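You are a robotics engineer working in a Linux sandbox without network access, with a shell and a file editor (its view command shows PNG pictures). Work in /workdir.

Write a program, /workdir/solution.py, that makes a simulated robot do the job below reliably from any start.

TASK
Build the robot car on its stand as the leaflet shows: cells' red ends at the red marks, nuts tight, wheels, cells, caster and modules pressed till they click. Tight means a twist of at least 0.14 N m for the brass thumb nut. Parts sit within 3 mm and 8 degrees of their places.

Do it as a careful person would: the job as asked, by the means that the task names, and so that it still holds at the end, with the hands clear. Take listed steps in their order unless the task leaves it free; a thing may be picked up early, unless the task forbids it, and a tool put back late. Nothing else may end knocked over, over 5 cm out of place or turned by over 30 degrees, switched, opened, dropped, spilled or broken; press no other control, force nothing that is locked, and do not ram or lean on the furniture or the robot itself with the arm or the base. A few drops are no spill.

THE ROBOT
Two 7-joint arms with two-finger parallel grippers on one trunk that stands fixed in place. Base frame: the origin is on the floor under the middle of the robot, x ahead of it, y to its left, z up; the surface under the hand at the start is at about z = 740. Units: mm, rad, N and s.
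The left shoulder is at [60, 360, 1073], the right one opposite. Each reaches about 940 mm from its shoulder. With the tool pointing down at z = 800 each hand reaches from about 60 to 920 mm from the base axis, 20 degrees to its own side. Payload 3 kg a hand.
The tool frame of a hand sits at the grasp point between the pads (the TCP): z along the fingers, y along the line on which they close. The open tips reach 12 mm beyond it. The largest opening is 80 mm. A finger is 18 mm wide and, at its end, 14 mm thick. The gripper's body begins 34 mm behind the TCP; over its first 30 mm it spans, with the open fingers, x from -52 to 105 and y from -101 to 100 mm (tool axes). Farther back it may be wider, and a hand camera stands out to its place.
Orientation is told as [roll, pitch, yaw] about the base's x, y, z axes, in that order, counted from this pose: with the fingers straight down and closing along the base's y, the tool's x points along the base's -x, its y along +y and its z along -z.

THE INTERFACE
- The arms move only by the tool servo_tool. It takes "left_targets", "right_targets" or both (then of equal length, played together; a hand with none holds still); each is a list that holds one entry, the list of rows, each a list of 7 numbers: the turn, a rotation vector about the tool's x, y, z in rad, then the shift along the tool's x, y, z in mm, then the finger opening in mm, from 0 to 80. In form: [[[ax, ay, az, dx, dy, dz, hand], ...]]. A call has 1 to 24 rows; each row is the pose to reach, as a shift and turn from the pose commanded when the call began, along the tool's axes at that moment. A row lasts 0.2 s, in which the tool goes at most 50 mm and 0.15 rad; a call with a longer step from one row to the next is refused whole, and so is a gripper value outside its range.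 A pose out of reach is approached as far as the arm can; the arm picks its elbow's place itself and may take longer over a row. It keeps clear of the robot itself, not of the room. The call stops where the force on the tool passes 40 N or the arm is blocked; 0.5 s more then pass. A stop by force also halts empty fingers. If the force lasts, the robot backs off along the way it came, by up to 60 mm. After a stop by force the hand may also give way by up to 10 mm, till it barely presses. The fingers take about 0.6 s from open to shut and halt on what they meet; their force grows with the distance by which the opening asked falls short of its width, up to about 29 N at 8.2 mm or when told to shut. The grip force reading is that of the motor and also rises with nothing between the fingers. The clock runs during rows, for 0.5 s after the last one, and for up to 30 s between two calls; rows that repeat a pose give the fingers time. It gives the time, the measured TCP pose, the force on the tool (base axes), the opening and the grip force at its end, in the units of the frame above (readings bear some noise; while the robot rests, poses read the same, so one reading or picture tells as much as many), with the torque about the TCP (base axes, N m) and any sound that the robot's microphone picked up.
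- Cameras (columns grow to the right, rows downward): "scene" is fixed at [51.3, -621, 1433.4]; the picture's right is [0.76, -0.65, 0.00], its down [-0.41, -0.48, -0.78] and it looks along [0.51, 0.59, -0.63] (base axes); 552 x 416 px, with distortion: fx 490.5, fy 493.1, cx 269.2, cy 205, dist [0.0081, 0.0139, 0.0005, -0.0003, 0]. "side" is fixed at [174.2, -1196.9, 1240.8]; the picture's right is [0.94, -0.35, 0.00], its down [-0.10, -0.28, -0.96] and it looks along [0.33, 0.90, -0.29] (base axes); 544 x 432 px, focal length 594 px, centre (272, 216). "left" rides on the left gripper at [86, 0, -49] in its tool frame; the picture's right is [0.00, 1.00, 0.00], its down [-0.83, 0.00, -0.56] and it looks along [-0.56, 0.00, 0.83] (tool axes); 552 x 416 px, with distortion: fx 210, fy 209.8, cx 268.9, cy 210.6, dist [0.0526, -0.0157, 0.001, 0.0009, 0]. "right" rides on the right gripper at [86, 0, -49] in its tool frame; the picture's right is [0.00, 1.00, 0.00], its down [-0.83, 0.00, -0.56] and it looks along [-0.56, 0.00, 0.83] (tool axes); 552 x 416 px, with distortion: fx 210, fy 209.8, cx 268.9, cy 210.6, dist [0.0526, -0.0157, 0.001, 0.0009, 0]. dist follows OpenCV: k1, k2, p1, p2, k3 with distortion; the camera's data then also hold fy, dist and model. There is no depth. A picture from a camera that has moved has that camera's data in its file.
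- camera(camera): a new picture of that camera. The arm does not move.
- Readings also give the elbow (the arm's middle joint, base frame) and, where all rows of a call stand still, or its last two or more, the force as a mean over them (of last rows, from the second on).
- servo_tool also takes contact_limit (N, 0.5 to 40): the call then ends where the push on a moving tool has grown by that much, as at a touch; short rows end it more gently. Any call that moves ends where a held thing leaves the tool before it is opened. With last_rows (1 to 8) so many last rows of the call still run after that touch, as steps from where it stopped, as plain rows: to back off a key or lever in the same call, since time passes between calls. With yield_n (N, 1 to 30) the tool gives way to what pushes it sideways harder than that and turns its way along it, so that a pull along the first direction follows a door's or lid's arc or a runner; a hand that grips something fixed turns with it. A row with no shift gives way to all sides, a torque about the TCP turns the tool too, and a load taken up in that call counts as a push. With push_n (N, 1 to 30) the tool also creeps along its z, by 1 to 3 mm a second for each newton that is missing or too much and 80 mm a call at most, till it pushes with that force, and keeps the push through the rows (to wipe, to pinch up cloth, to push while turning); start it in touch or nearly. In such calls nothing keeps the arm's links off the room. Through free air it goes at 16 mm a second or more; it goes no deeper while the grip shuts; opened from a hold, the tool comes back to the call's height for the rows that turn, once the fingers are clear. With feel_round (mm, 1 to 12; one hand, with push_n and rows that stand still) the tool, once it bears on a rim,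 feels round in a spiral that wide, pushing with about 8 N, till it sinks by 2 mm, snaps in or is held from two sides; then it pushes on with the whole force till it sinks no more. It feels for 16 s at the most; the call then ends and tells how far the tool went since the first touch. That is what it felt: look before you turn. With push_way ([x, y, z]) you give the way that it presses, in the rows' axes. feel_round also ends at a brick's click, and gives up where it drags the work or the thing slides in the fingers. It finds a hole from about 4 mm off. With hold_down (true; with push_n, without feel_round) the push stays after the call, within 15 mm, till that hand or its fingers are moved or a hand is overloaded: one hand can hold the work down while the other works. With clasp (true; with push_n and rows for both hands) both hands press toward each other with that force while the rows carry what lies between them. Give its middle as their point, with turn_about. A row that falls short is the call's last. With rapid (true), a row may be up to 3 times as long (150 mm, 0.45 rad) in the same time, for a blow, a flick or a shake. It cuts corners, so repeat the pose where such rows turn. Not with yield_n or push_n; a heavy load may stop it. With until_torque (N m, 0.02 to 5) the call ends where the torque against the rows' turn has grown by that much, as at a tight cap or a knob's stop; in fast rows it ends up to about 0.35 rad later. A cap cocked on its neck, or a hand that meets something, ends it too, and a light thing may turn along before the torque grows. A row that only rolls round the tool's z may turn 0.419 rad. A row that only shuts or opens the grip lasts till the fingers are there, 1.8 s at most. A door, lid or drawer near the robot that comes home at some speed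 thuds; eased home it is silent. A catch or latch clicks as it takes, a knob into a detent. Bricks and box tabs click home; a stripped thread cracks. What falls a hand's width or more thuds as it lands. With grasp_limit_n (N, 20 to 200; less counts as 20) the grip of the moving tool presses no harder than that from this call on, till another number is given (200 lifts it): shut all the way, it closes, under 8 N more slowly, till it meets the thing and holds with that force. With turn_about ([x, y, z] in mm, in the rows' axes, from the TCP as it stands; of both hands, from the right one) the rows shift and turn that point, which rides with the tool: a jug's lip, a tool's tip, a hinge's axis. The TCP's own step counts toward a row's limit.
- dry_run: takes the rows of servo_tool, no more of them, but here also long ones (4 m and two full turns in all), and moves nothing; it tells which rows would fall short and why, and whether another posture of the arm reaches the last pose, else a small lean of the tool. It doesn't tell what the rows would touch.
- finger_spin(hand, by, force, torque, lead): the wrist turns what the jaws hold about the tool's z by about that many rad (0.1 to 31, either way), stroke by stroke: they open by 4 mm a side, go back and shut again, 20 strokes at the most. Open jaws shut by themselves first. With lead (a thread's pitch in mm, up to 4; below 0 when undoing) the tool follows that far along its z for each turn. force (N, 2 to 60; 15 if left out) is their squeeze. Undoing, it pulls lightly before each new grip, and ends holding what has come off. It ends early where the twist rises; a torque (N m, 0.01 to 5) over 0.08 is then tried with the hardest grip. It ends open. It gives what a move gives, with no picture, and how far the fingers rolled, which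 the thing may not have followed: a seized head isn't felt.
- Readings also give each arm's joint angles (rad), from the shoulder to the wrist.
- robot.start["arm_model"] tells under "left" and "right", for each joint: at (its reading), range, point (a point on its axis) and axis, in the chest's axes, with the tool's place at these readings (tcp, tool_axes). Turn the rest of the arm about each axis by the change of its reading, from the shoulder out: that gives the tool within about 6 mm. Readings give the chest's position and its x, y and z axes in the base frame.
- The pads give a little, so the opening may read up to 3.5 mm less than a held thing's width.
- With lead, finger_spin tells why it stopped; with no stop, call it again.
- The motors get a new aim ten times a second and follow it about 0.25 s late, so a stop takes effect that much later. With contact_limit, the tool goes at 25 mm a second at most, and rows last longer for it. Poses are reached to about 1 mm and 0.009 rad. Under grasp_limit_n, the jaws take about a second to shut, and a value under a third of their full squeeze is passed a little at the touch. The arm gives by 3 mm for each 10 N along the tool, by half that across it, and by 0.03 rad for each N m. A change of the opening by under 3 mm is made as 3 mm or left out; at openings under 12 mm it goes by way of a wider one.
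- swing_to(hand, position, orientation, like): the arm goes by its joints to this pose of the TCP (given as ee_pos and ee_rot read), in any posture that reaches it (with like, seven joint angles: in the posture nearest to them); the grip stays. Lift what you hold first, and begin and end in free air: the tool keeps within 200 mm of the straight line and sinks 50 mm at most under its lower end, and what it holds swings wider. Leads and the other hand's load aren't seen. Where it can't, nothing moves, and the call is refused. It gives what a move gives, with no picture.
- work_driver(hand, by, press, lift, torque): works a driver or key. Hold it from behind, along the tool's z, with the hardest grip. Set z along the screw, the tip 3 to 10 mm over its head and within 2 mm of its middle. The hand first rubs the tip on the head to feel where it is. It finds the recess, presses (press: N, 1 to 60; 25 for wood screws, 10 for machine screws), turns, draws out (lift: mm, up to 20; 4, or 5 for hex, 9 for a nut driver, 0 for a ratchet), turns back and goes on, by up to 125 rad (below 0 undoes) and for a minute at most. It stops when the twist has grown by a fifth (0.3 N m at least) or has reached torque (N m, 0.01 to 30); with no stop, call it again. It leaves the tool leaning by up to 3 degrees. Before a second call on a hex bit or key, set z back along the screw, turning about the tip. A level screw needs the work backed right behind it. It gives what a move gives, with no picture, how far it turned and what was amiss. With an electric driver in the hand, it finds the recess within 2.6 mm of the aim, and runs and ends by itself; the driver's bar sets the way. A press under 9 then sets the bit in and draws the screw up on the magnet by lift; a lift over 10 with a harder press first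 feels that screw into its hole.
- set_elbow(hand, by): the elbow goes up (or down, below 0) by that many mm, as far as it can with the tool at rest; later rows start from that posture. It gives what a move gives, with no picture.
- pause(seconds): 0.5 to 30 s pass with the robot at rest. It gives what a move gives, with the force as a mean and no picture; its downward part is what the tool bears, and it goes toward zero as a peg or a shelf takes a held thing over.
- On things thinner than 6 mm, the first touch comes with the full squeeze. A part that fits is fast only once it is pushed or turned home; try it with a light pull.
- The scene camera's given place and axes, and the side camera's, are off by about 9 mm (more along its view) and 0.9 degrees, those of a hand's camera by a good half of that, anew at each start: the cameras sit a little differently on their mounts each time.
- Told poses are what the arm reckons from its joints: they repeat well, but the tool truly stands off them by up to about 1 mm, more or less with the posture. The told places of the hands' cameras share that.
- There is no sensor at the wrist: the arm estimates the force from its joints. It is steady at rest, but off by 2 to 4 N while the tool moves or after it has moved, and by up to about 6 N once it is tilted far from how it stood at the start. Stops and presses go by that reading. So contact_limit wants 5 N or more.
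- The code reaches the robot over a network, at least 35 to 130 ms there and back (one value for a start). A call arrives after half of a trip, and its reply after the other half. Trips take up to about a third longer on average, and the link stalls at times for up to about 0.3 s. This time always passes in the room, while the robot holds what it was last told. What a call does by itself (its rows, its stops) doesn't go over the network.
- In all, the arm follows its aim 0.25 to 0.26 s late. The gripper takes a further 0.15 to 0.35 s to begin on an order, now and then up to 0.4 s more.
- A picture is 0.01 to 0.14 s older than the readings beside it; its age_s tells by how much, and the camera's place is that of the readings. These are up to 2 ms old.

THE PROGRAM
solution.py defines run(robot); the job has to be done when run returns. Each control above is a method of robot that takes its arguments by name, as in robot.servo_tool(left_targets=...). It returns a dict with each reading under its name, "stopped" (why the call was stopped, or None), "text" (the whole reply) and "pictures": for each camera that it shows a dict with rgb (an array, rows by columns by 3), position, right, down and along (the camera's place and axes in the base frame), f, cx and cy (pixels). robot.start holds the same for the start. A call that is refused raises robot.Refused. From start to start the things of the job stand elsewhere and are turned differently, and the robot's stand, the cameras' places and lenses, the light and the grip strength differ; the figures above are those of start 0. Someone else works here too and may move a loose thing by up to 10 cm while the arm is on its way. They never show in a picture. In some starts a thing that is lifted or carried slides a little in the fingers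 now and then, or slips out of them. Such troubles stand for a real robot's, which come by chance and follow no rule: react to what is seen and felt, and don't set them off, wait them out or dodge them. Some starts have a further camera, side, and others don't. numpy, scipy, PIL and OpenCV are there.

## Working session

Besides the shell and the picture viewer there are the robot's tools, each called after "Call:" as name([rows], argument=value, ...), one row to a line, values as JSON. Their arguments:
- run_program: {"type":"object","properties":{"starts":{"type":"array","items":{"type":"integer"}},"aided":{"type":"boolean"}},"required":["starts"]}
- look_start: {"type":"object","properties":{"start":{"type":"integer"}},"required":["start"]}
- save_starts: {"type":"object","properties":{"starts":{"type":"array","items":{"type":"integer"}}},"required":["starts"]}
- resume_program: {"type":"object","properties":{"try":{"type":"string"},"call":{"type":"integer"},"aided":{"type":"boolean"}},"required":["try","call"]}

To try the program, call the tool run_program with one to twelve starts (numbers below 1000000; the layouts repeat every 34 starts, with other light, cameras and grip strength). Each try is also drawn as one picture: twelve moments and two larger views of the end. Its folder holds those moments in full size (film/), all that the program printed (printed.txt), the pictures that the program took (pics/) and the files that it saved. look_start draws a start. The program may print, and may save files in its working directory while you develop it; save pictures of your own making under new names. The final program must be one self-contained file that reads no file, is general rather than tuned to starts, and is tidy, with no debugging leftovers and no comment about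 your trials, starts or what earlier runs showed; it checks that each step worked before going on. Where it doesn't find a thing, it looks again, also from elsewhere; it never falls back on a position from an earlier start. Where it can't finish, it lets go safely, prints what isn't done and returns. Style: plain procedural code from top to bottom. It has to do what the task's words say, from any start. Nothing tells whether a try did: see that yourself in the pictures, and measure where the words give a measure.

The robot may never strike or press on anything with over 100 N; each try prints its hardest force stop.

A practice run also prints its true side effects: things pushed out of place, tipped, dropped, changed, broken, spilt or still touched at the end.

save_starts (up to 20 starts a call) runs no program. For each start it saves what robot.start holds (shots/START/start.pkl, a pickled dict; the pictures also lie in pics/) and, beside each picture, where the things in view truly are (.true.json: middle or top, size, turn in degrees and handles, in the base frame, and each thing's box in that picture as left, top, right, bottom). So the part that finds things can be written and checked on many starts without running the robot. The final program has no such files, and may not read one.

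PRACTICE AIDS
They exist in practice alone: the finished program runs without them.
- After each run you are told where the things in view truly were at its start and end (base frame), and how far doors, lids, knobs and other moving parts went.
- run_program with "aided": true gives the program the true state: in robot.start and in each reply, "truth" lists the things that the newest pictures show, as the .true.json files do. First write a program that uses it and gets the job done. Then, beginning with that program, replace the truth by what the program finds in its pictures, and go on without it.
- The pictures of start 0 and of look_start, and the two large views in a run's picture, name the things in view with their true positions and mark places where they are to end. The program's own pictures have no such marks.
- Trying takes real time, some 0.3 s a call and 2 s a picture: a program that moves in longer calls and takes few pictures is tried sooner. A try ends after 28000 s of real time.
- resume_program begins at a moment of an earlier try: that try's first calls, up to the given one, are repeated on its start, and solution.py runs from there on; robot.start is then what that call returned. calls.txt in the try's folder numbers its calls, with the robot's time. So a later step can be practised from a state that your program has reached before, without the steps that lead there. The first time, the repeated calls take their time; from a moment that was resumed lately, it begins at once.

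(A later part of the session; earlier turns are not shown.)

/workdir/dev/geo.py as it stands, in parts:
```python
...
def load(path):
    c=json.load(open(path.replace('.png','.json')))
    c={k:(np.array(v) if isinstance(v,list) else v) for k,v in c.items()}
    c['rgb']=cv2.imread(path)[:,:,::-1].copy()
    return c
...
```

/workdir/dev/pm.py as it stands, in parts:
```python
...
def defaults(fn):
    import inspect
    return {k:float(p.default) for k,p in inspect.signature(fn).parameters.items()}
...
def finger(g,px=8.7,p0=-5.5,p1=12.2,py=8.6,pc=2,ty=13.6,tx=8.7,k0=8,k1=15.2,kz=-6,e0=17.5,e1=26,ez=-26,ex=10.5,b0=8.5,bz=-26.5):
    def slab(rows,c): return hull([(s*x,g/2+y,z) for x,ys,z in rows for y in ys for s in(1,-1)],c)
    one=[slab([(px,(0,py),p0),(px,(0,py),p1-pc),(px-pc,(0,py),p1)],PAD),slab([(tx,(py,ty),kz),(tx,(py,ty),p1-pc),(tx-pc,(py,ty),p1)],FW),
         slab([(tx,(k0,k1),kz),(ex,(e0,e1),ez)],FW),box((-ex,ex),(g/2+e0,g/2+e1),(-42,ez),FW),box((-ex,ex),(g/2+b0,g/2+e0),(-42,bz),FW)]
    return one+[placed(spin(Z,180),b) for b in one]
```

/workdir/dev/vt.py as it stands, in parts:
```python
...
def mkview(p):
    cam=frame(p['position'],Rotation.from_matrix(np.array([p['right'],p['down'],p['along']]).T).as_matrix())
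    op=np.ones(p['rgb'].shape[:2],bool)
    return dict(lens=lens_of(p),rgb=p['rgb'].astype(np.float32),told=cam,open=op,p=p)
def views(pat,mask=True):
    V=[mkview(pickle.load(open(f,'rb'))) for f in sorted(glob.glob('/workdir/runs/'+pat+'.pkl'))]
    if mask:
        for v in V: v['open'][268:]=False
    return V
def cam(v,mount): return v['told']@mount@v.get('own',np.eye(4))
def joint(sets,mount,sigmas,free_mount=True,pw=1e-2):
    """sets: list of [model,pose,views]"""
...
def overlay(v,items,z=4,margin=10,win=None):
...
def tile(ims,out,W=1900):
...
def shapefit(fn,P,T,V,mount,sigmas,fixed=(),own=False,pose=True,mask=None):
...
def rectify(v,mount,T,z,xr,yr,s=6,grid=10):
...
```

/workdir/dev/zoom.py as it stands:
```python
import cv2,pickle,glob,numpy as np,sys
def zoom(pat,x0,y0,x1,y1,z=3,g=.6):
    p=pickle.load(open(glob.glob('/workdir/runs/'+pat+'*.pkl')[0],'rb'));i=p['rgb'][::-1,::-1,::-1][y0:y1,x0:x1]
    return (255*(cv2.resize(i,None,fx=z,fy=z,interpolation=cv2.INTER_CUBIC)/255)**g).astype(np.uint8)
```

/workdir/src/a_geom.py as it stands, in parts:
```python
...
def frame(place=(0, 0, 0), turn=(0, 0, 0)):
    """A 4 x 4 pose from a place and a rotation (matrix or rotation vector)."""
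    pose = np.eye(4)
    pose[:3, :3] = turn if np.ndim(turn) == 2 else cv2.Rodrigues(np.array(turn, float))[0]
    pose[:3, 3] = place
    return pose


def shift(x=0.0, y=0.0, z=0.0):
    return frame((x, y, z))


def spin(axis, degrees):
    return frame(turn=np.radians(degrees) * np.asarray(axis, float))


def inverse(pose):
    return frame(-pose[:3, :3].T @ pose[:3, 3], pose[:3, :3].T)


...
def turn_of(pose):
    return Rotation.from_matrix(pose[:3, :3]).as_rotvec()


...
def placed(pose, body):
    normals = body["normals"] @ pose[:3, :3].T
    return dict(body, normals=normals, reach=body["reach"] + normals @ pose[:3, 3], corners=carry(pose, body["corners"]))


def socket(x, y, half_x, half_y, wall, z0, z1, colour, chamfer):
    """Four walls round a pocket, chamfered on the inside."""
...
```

View /workdir/v/a.png

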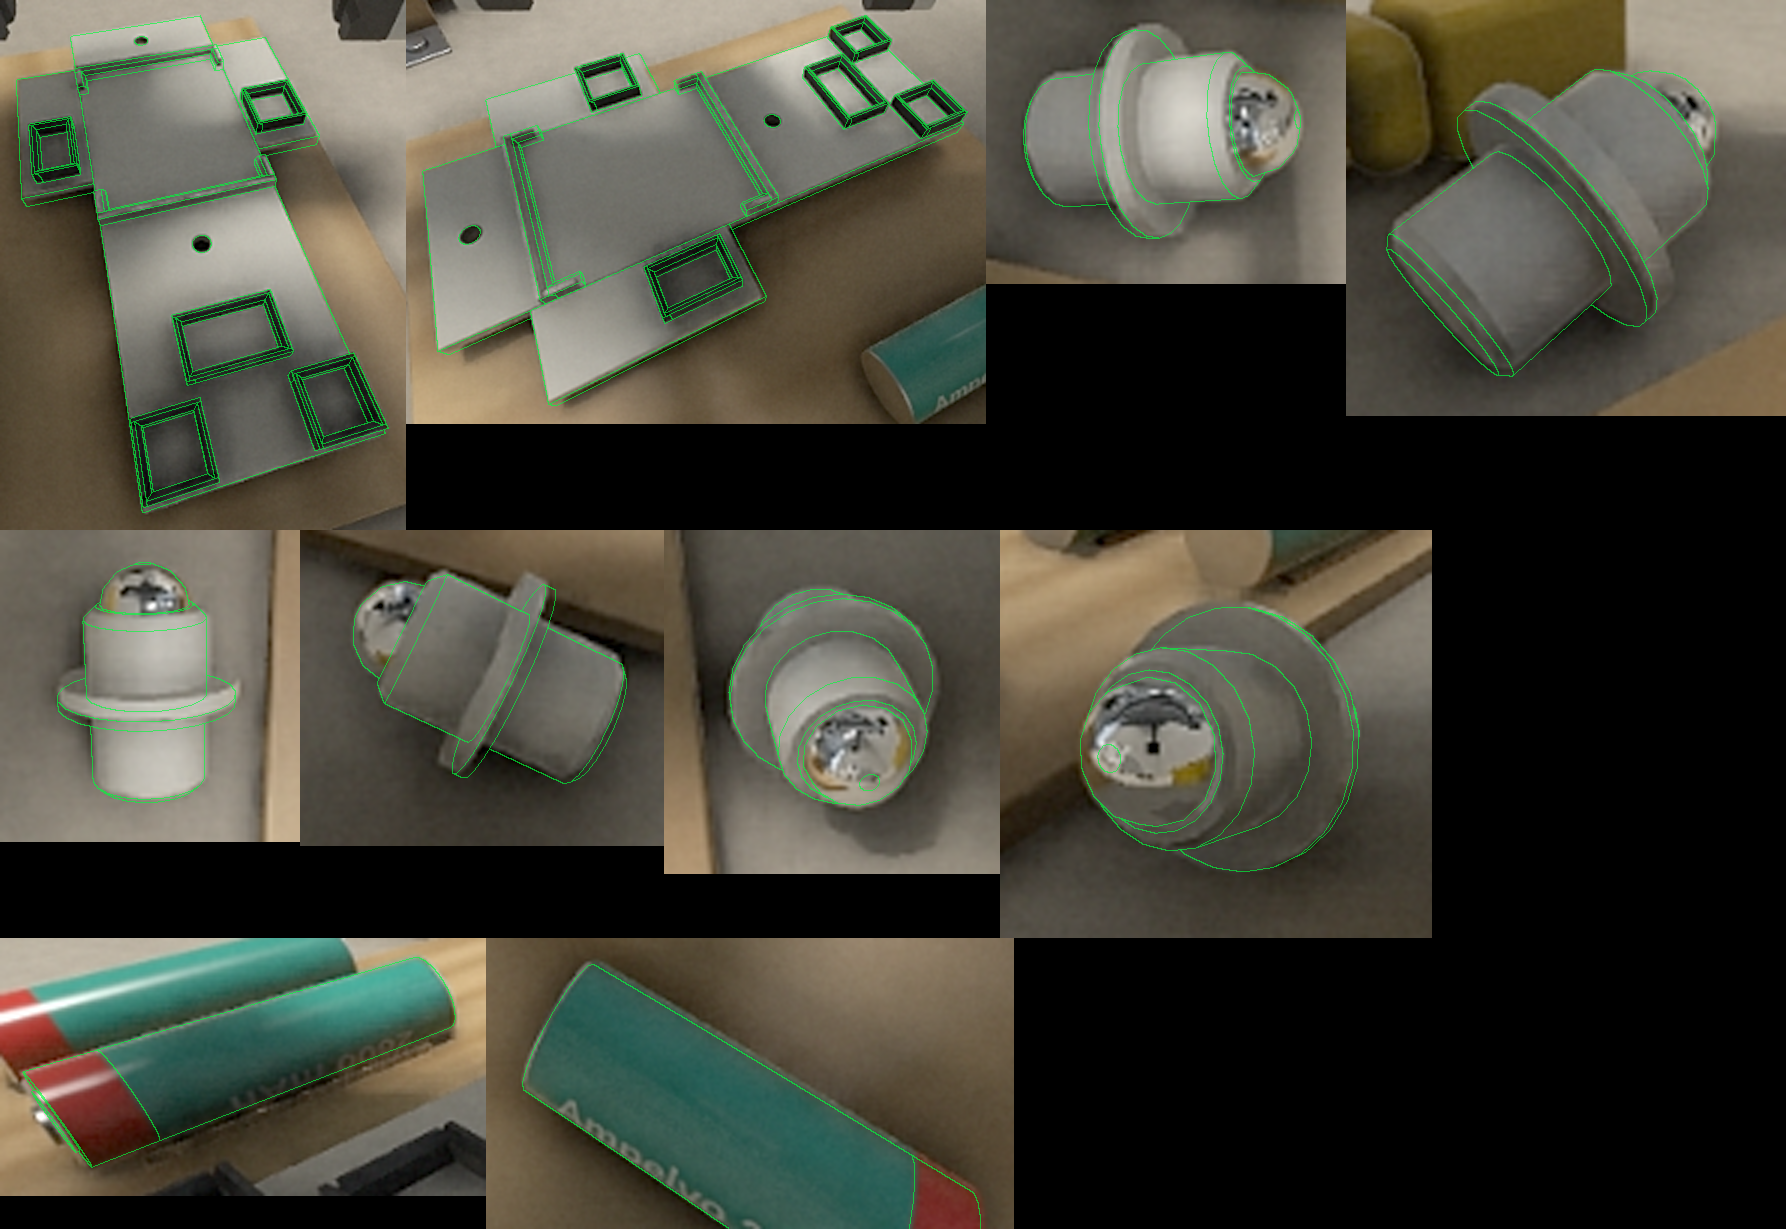

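View /workdir/v/b.png

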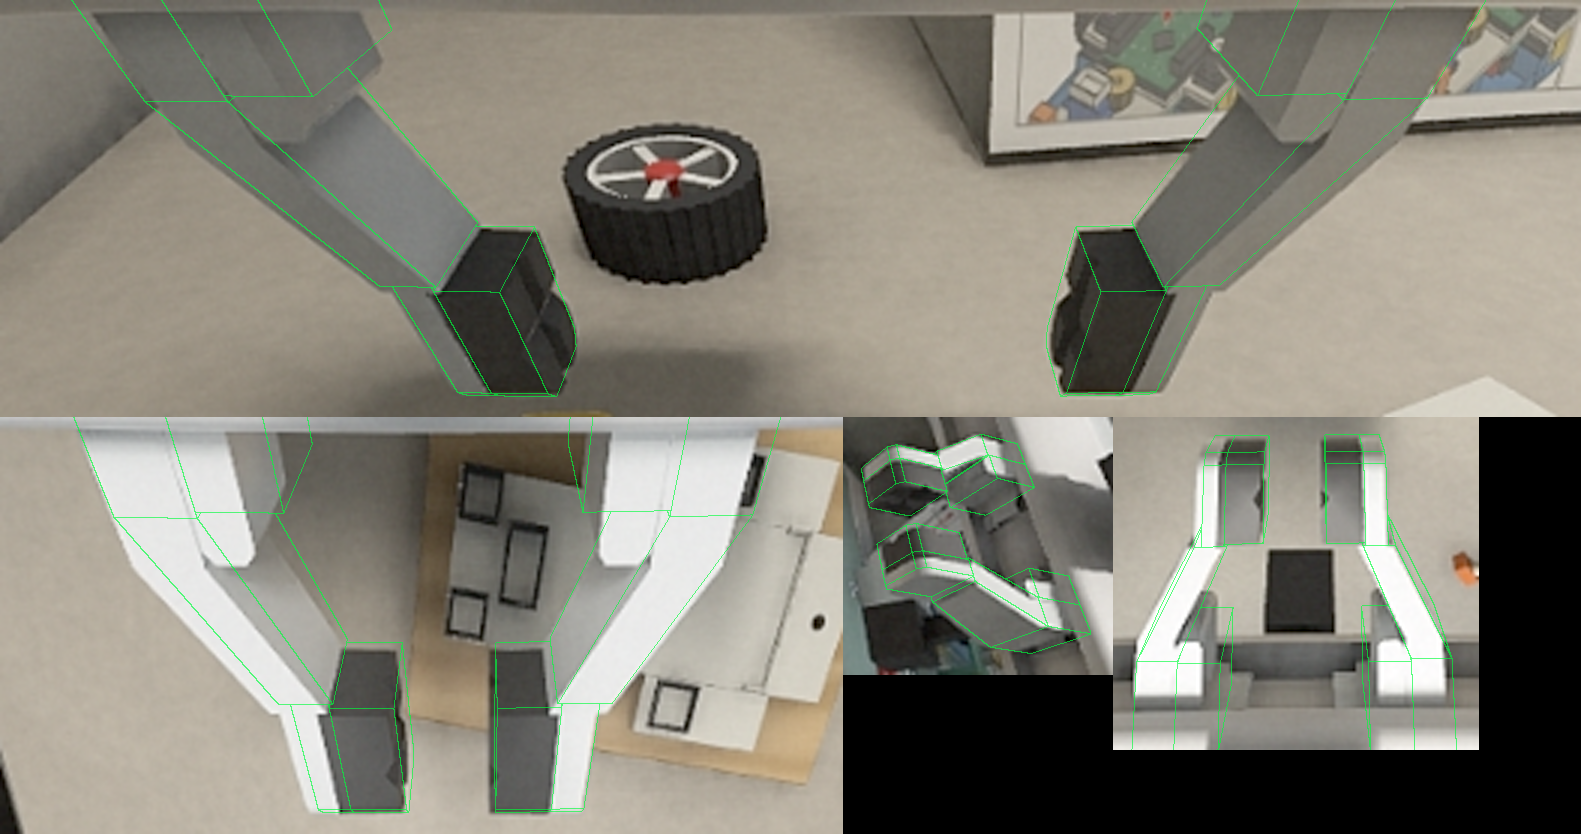

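```bash
cd /workdir/dev; export OMP_NUM_THREADS=1 OPENBLAS_NUM_THREADS=1; cat > t6.py <<'EOF'
from pm import *
m,Pc,T=pickle.load(open('fit4c.pkl','rb'))
def tool(p): return frame(p['tool'][0],p['tool'][1])
A=views('006_start4/*_caster',False)[::2]+views('006_start4/*_chassis',False)[::3]
fs=sorted(glob.glob('/workdir/runs/007_start4/*.pkl'));PS=[pickle.load(open(f,'rb')) for f in fs]
B=[mkview(PS[k]) for k in (0,5,10,15,20,25)]
for v in A+B: v['told']=inverse(tool(v['p']))@v['told'];v['open'][400:]=False
P=dict(px=8.7,p0=-5.5,p1=12.2,py=8.8,pc=2,ty=13.6,tx=8.7,k0=8.3,k1=15.5,kz=-5.5,e0=18.5,e1=25.5,ez=-23,ex=10.5,b0=12.5,bz=-23)
P,_=shapefit(lambda **k:finger(80,**k),P,np.eye(4),A,m,[1.6,1.2,1,1],pose=False)
P2,_=shapefit(lambda **k:finger(13.8,**k),P,np.eye(4),B,m,[1.2,1,1],pose=False)
for g,V in((80,A),(13.8,B)):
    S=[[finger(g,**P),np.eye(4),V]];_,ag=joint(S,m,[2,1.4,1,1],False,1.);print(ag,S[0][1][:3,3],np.degrees(turn_of(S[0][1])))
ims=[overlay(v,[(finger(g,**P),inverse(cam(v,m)))],3,6) for g,v in ((80,A[0]),(13.8,B[-1]))]
m5,_,_=pickle.load(open('fit5.pkl','rb'))
A=views('005_start5/*_motor',False)
for v in A: v['told']=inverse(tool(v['p']))@v['told'];v['open'][400:]=False
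S=[[finger(80,**P),np.eye(4),A]];_,ag=joint(S,m5,[2,1.4,1,1],False,1.);print(ag,S[0][1][:3,3],np.degrees(turn_of(S[0][1])))
tile(ims,'b')
from zoom import *
import glob
n=[int(f.split('/')[-1][:3]) for f in sorted(glob.glob('/workdir/runs/005_start5/*ctrl.pkl'))]
ims=[zoom('005_start5/%03d'%n[k],190,120,390,290,3,.55) for k in (0,2,4,8,10,len(n)-1)]
ims+=[zoom('005_start0/%03d'%k,40,60,520,416,1,.55) for k in (1,3,5,8,10,12,14)]
tile(ims,'a',1930)
EOF
python t6.py
```

```text
px=8.59 p0=-5.27 p1=12.62 py=8.99 pc=3.15 ty=13.50 tx=8.56 k0=8.54 k1=16.31 kz=-5.50 e0=17.90 e1=26.42 ez=-22.71 ex=10.12 b0=12.65 bz=-23.03
px=8.10 p0=-4.82 p1=13.19 py=9.28 pc=2.76 ty=13.46 tx=8.96 k0=8.76 k1=16.24 kz=-4.91 e0=17.85 e1=26.23 ez=-22.77 ex=10.42 b0=12.52 bz=-22.98
[0.3] [-0.32 -0.36  0.25] [-0.25 -0.62 -0.41]
[0.32] [-0.27  0.32  0.89] [-0.31 -0.09 -0.27]
[0.35] [ 0.15  0.1  -0.17] [ 0.18 -0.48  0.12]
```

View /workdir/v/a.png

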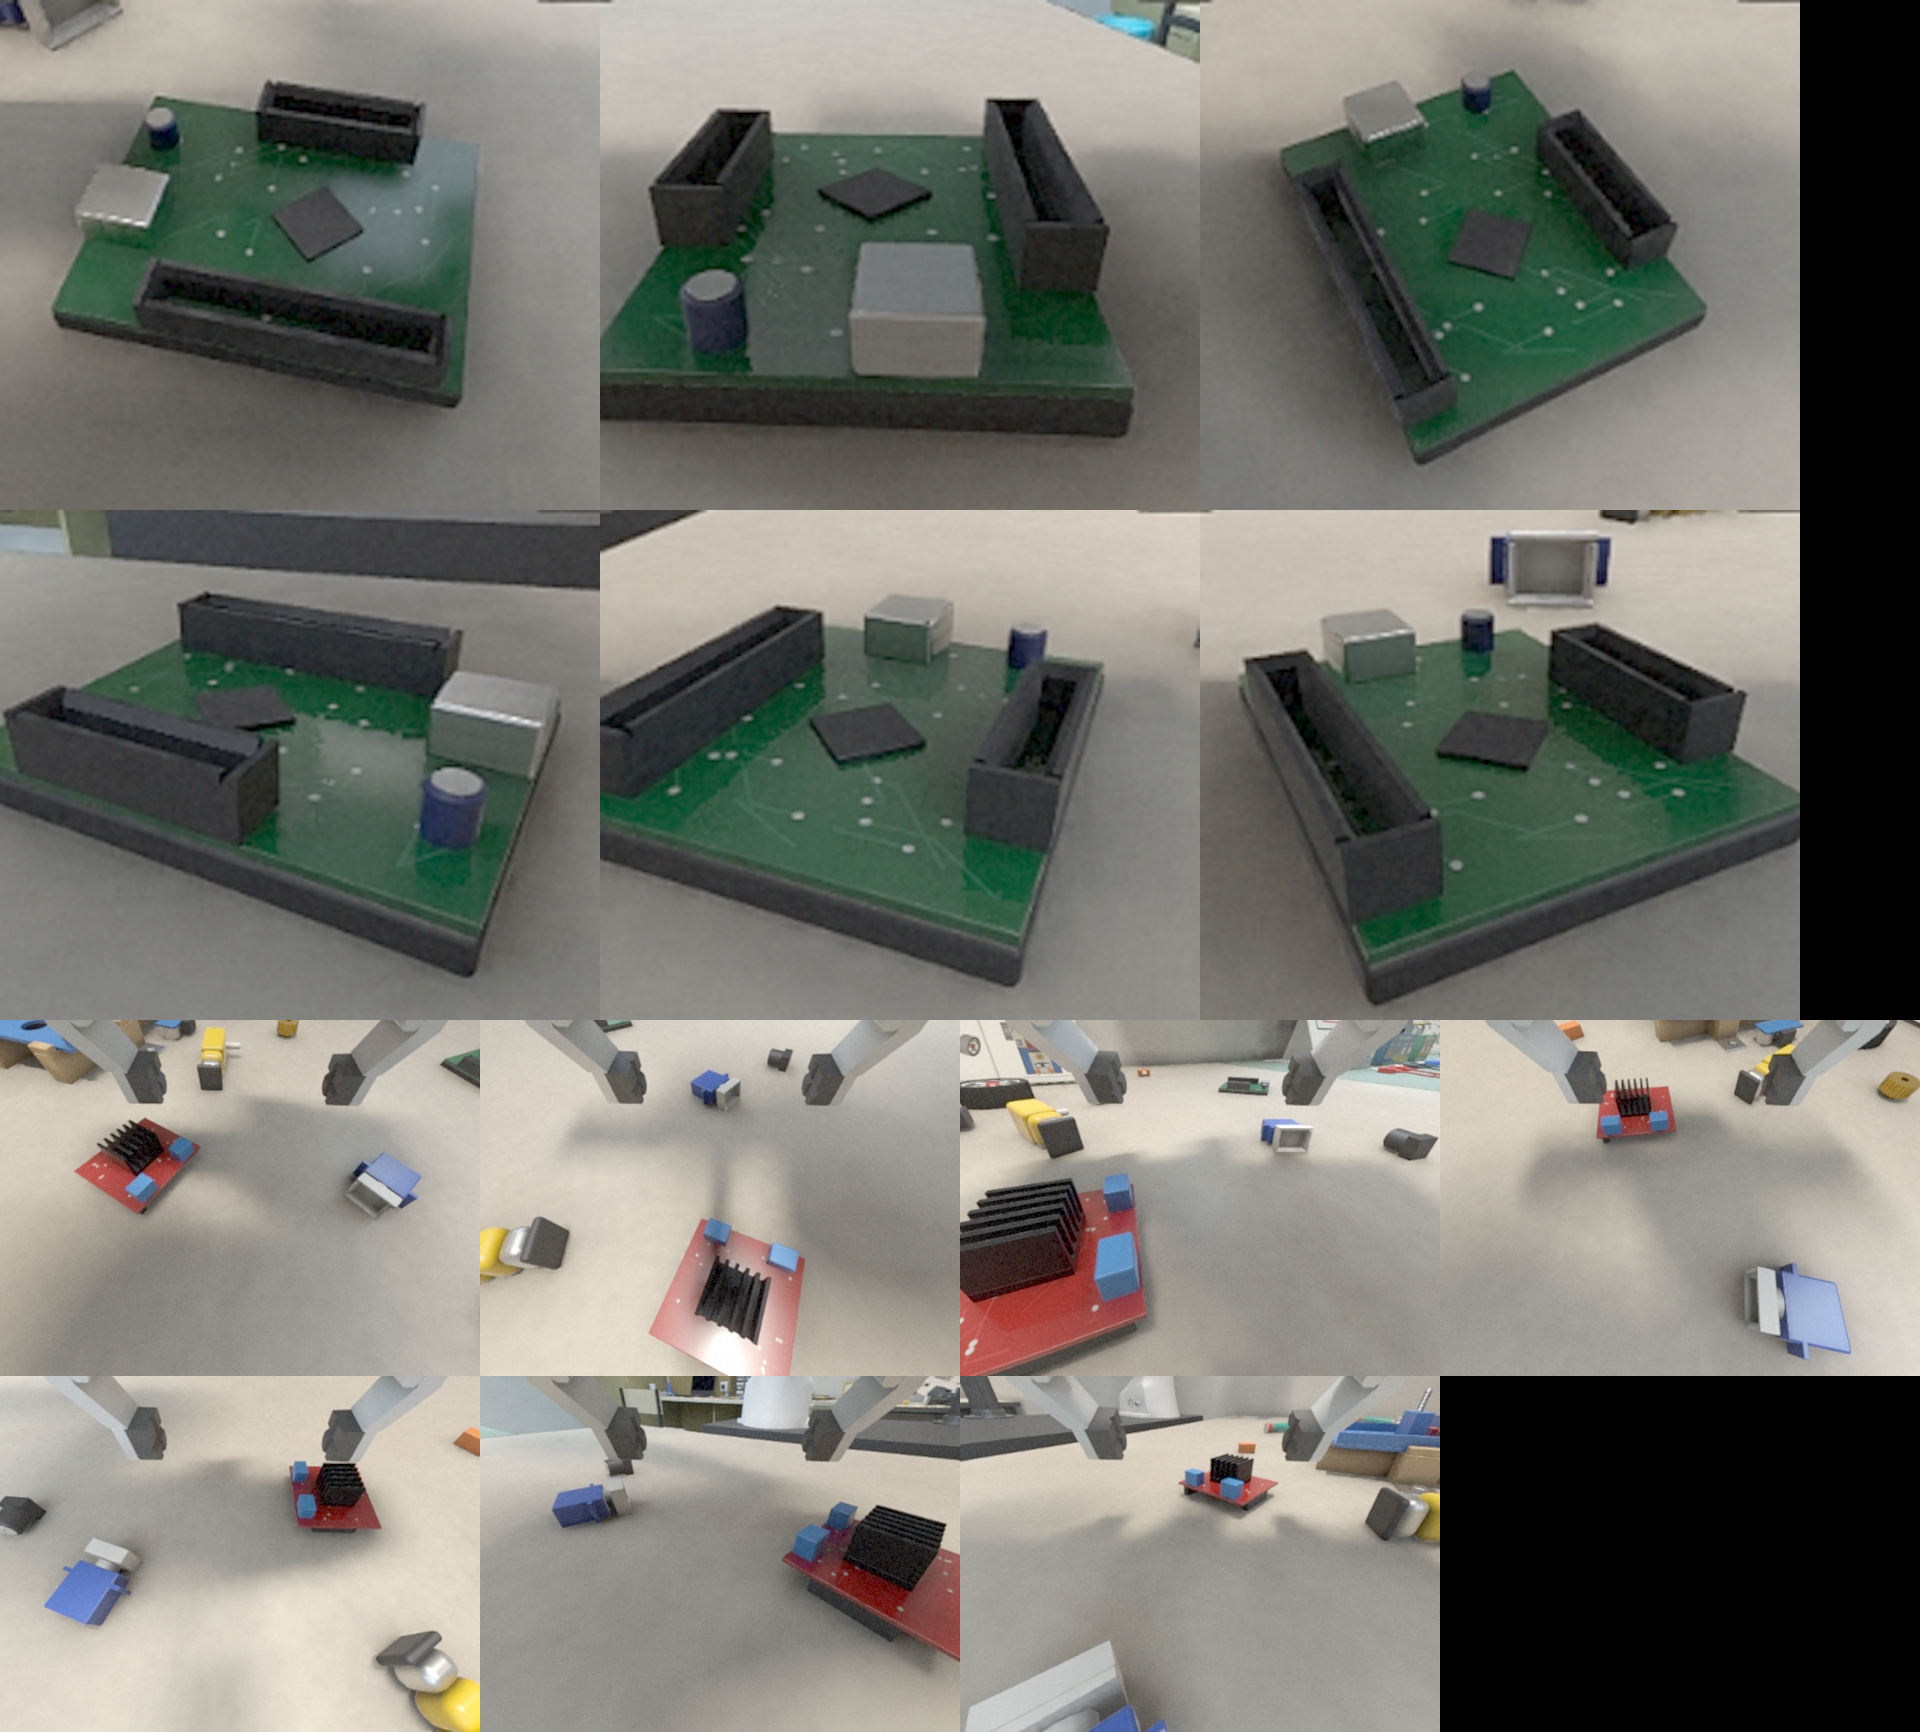

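```bash
cd /workdir/dev; export OMP_NUM_THREADS=1 OPENBLAS_NUM_THREADS=1; cat >> pm.py <<'EOF'
TB=(.35,.65,1.1)
def ctrl(hx=33.5,hy=26.5,bh=4,th=5.5,l0=-28,l1=22,ly=21.5,s0=-20,s1=12,sy=-21.5,hw=4.3,w=1.6,h=14.5,u0=22,u1=33,uy=6.5,uw=6,uh=13,kx=26,ky=-14,kr=3,kh=12.5,cx=-5,cy=0,cr=6):
    return [box((-hx,hx),(-hy,hy),(0,bh),BK),box((-hx,hx),(-hy,hy),(bh,th),GR),box((u0,u1),(uy-uw,uy+uw),(th,uh),SI,.5),placed(shift(kx,ky),rod(kr,th,kh,(.25,.25,.5),12)),
        placed(shift(cx,cy)@spin(Z,45),box((-cr,cr),(-cr,cr),(th,th+1.2),BK))]+socket((l0+l1)/2,ly,(l1-l0)/2-w,hw-w,w,th,h,BK,1)+socket((s0+s1)/2,sy,(s1-s0)/2-w,hw-w,w,th,h,BK,1)
def driver(x0=-30,x1=30,hy=26.5,z0=9,z1=10.6,l0=-22,l1=22,s0=-13,s1=13,py=21.5,pw=2.3,k0=-10,k1=14,ky=11,kh=26,t0=-28,t1=-19,ty=15,tw=5,th=19):
    m=[box((x0,x1),(-hy,hy),(z0,z1),RD),box((l0,l1),(py-pw,py+pw),(0,z0),BK),box((s0,s1),(-py-pw,-py+pw),(0,z0),BK),box((k0,k1),(-ky,ky),(z1,kh),BK)]
    return m+[box((t0,t1),(s*ty-tw,s*ty+tw),(z1,th),TB,.5) for s in(1,-1)]
EOF
cat > t7.py <<'EOF'
from pm import *
m5,_,_=pickle.load(open('fit5.pkl','rb'))
K=views('005_start5/*_ctrl');Tk=shift(358.7,-357.5,740)@spin(Z,-12+90)
S=[[ctrl(),Tk,K]];_,ag=joint(S,m5,[3,2,2,1.4,1],False);Tk=S[0][1];print(ag)
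P,Tk=shapefit(ctrl,defaults(ctrl),Tk,K,m5,[2,1.6,1.2,1,1,.8]);print(Tk[:3,3],np.degrees(turn_of(Tk)))
ims=[overlay(K[i],[(ctrl(**P),inverse(cam(K[i],m5))@Tk)],3,6) for i in (0,4,10)]
D=views('005_start0/*_driver')
# fingers give the mount
def tool(p): return frame(p['tool'][0],p['tool'][1])
A=views('005_start0/*_driver',False)
for v in A: v['told']=inverse(tool(v['p']))@v['told'];v['open'][400:]=False
PF=dict(px=8.6,p0=-5.3,p1=12.4,py=9,pc=3,ty=13.5,tx=8.6,k0=8.6,k1=16.3,kz=-5.3,e0=17.9,e1=26.3,ez=-22.8,ex=10.2,b0=12.6,bz=-22.8)
S=[[finger(80,**PF),np.eye(4),A[::2]]];_,ag=joint(S,np.eye(4),[6,5,4,3,3,2,2,1.4,1,1],False,.1);Tt=S[0][1];print('fing',ag,Tt[:3,3],np.degrees(turn_of(Tt)))
m0=inverse(A[0]['told'])@inverse(Tt)@A[0]['told'];print(m0[:3,3],np.degrees(turn_of(m0)))
ims.append(overlay(A[0],[(finger(80,**PF),inverse(cam(A[0],m0)))],3,6))
ims+=[rectify(D[i],m0,shift(510,-170,740),10.5,(-50,50),(-50,50),4) for i in (2,0,9)]
pickle.dump(m0,open('m0.pkl','wb'))
tile(ims,'a')
EOF
python t7.py
```

```text
[0.59]
hx=33.31 hy=26.31 bh=4.07 th=6.04 l0=-29.43 l1=20.45 ly=21.95 s0=-21.42 s1=10.57 sy=-22.01 hw=4.35 w=2.63 h=14.36 u0=20.07 u1=32.82 uy=5.78 uw=6.05 uh=13.50 kx=27.06 ky=-14.09 kr=2.68 kh=12.46 cx=-5.93 cy=0.02 cr=6.06
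[ 359.09 -357.37  739.96] [ 0.27 -0.05 77.65]
fing [0.11] [1.55 2.31 2.33] [1.44 4.09 5.92]
[-12.33  -3.16   2.63] [-4.09  4.51 -4.08]
```

View /workdir/v/a.png

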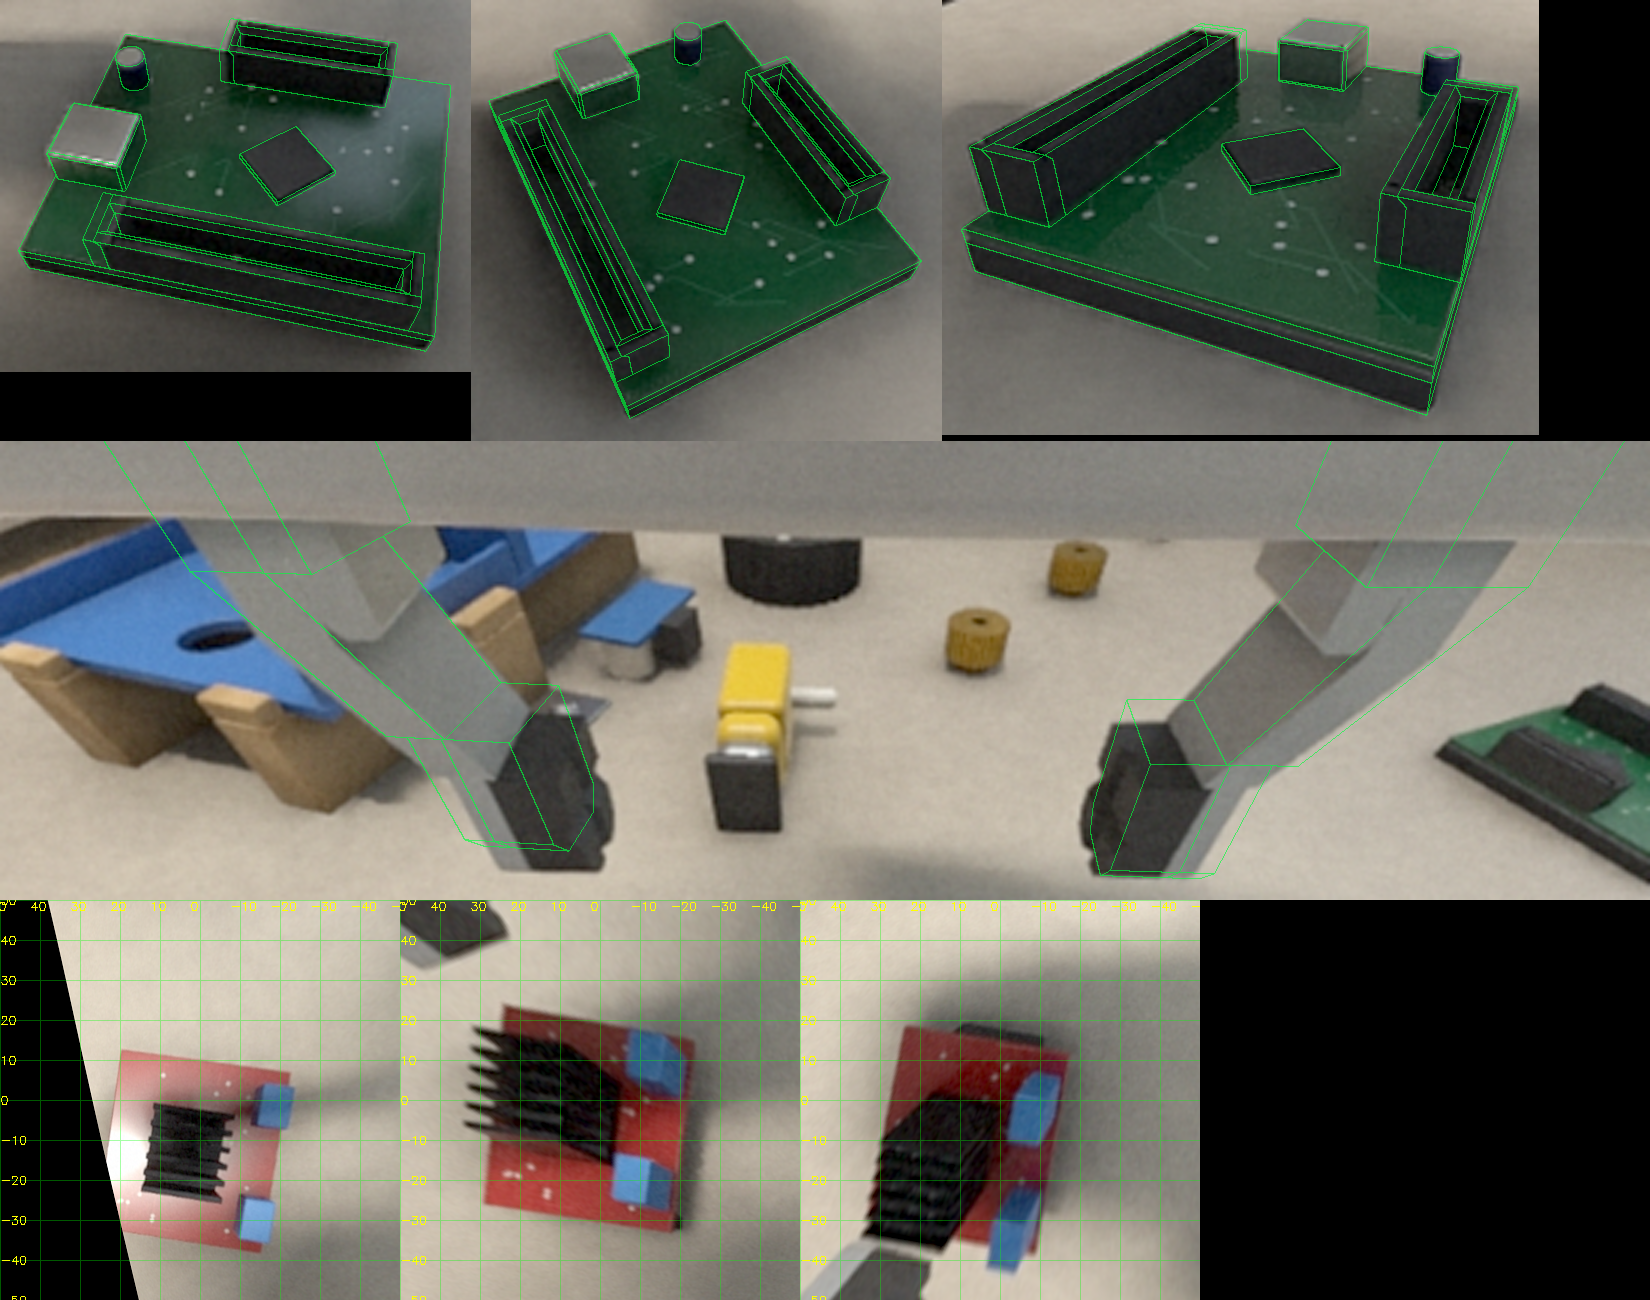

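View /workdir/v/b.png

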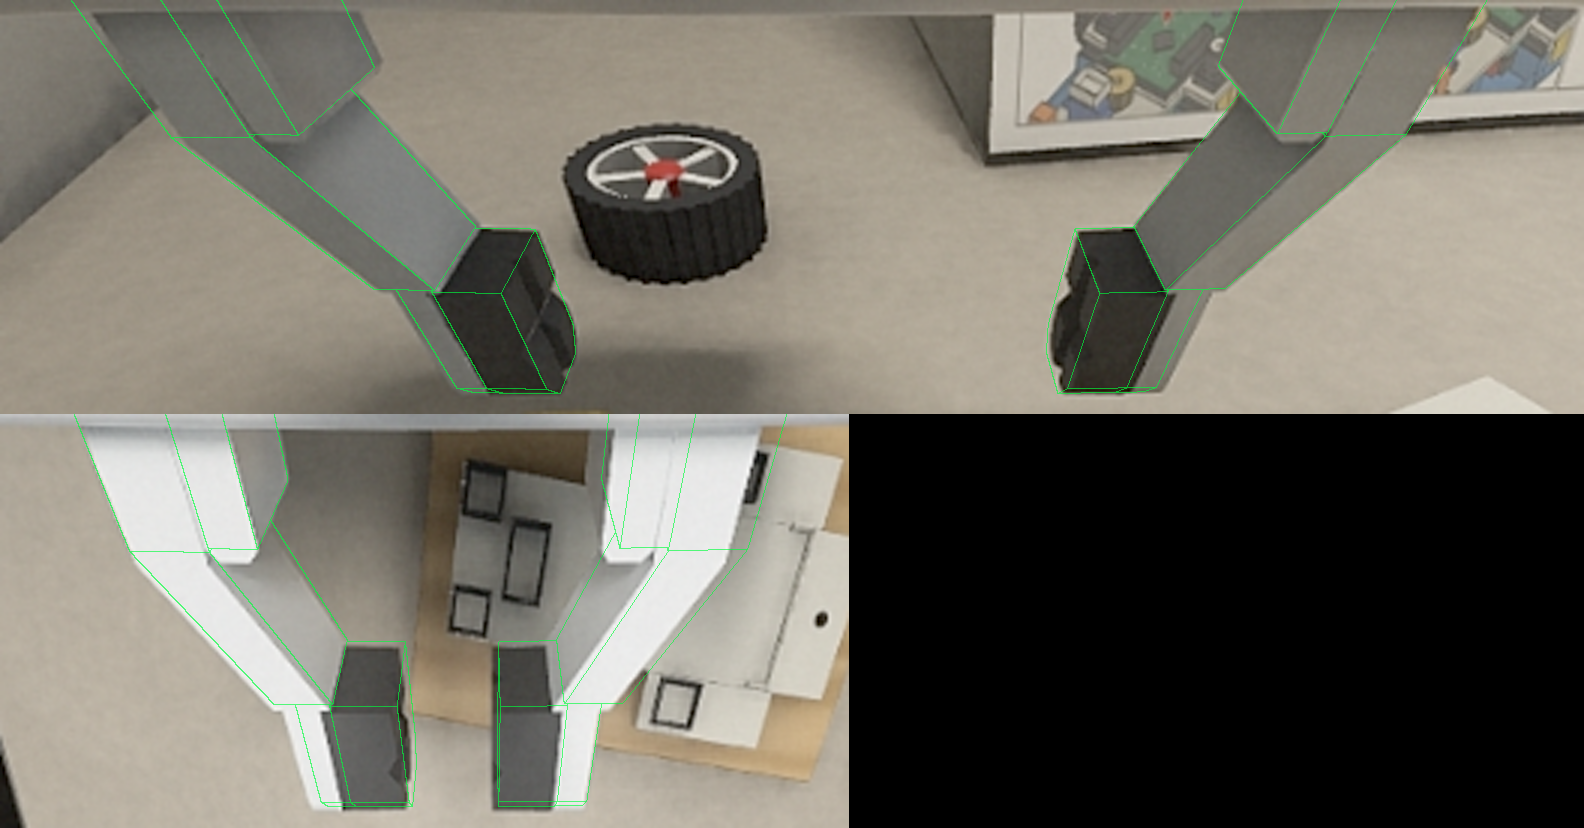

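```bash
cd /workdir/dev; export OMP_NUM_THREADS=1 OPENBLAS_NUM_THREADS=1; cat > t6.py <<'EOF'
from pm import *
m,Pc,T=pickle.load(open('fit4c.pkl','rb'))
R0=np.diag([-1.,1,-1])
for s in (0,4,5,20):
    st=pickle.load(open(f'/workdir/shots/{s}/start.pkl','rb'))
    for h in('left','right'):
        N=inverse(frame(st[h+'_ee_pos'],Rotation.from_euler('xyz',st[h+'_ee_rot']).as_matrix()@R0))@mkview(st['pictures'][h])['told'];print(s,h,N[:3,3],N[:3,2].round(4).tolist(),N[:3,0].round(4).tolist())
def tool(p): return frame(p['tool'][0],p['tool'][1])
A=views('006_start4/*_caster',False)[::2]+views('006_start4/*_chassis',False)[::3]
fs=sorted(glob.glob('/workdir/runs/007_start4/*.pkl'));PS=[pickle.load(open(f,'rb')) for f in fs]
B=[mkview(PS[k]) for k in (0,5,10,15,20,25)]
for v in A[:4]+B: E=inverse(N)@inverse(tool(v['p']))@v['told'];print(E[:3,3],np.degrees(turn_of(E)),v['p'].get('age_s'))
for v in A+B: v['told']=N;v['open'][400:]=False
P=dict(px=8.7,p0=-5.5,p1=12.3,py=8.9,pc=2,ty=13.6,tx=8.6,k0=8.5,k1=16,kz=-5.5,e0=18,e1=26,ez=-22.8,ex=10.3,b0=12.6,bz=-22.8)
for g,V in((80,A),(13.8,B)):
  for v in V[:5]:
    S=[[finger(g,**P),np.eye(4),[v]]];_,ag=joint(S,m,[2,1.4,1,1],False,1.);print(ag,S[0][1][:3,3],np.degrees(turn_of(S[0][1])))
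EOF
python t6.py
```

```text
0 left [ 85.4   1.1 -48.9] [-0.5625, -0.0013, 0.8268] [-0.0003, 1.0, 0.0014]
0 right [ 85.6   0.8 -48.3] [-0.5628, -0.0012, 0.8266] [-0.0004, 1.0, 0.0012]
4 left [ 87.   -0.2 -48.8] [-0.5626, -0.0007, 0.8267] [0.0005, 1.0, 0.0011]
4 right [ 86.6  -0.3 -48.3] [-0.5623, -0.0007, 0.8269] [0.0005, 1.0, 0.0012]
5 left [ 81.54   0.36 -44.02] [-0.5622, 0.0011, 0.827] [0.0019, 1.0, -0.0001]
5 right [ 84.8  -0.1 -48. ] [-0.5622, 0.0016, 0.827] [0.0018, 1.0, -0.0007]
20 left [ 85.2    0.86 -49.03] [-0.5627, -0.0009, 0.8267] [-0.0016, 1.0, -0.0]
20 right [ 85.5   0.7 -48.1] [-0.5626, 0.0, 0.8267] [-0.0004, 1.0, -0.0003]
[-1.07 -0.47 -1.29] [ 0.01 -0.06 -0.06] 0.036
[ 0.25  0.16 -0.95] [ 0.09  0.01 -0.03] 0.051
[-0.07 -0.52 -1.67] [ 0.11 -0.12 -0.06] 0.035
[-1.3  -1.27 -1.27] [-0.06 -0.08 -0.05] 0.029
[-1.99  0.11 -0.87] [-0.03  0.01 -0.04] 0.022
[-1.75  0.09 -0.6 ] [-0.07 -0.03 -0.01] 0.02
[-0.9  -1.11 -1.3 ] [-0.01 -0.05 -0.03] 0.029
[-0.53 -0.94 -1.35] [-0.01 -0.09 -0.06] 0.028
[ 0.52 -0.51 -0.64] [ 0.06 -0.04  0.01] 0.04
[ 0.35 -0.45 -0.78] [0.14 0.01 0.04] 0.023
[0.66] [-0.4   0.45  0.64] [-0.1   1.21 -0.27]
[0.64] [-0.5   0.73  0.91] [0.02 1.4  0.1 ]
[0.66] [-0.78  0.93  0.95] [0.21 0.72 0.61]
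[0.62] [-0.59  0.4   0.87] [-0.22  1.35 -0.56]
[0.55] [-0.54  1.2   0.91] [0.4  1.24 0.93]
[0.59] [-3.21  0.87  2.21] [ 0.16 -0.89  1.26]
[0.66] [-2.45  0.86  1.94] [-0.56  0.27 -1.51]
[0.59] [-2.57  0.65  1.87] [-0.08  0.21 -1.39]
[0.56] [-2.96  0.65  2.1 ] [-0.27  0.3  -1.39]
[0.68] [-2.41  0.74  1.83] [-0.11  0.2  -0.65]
```

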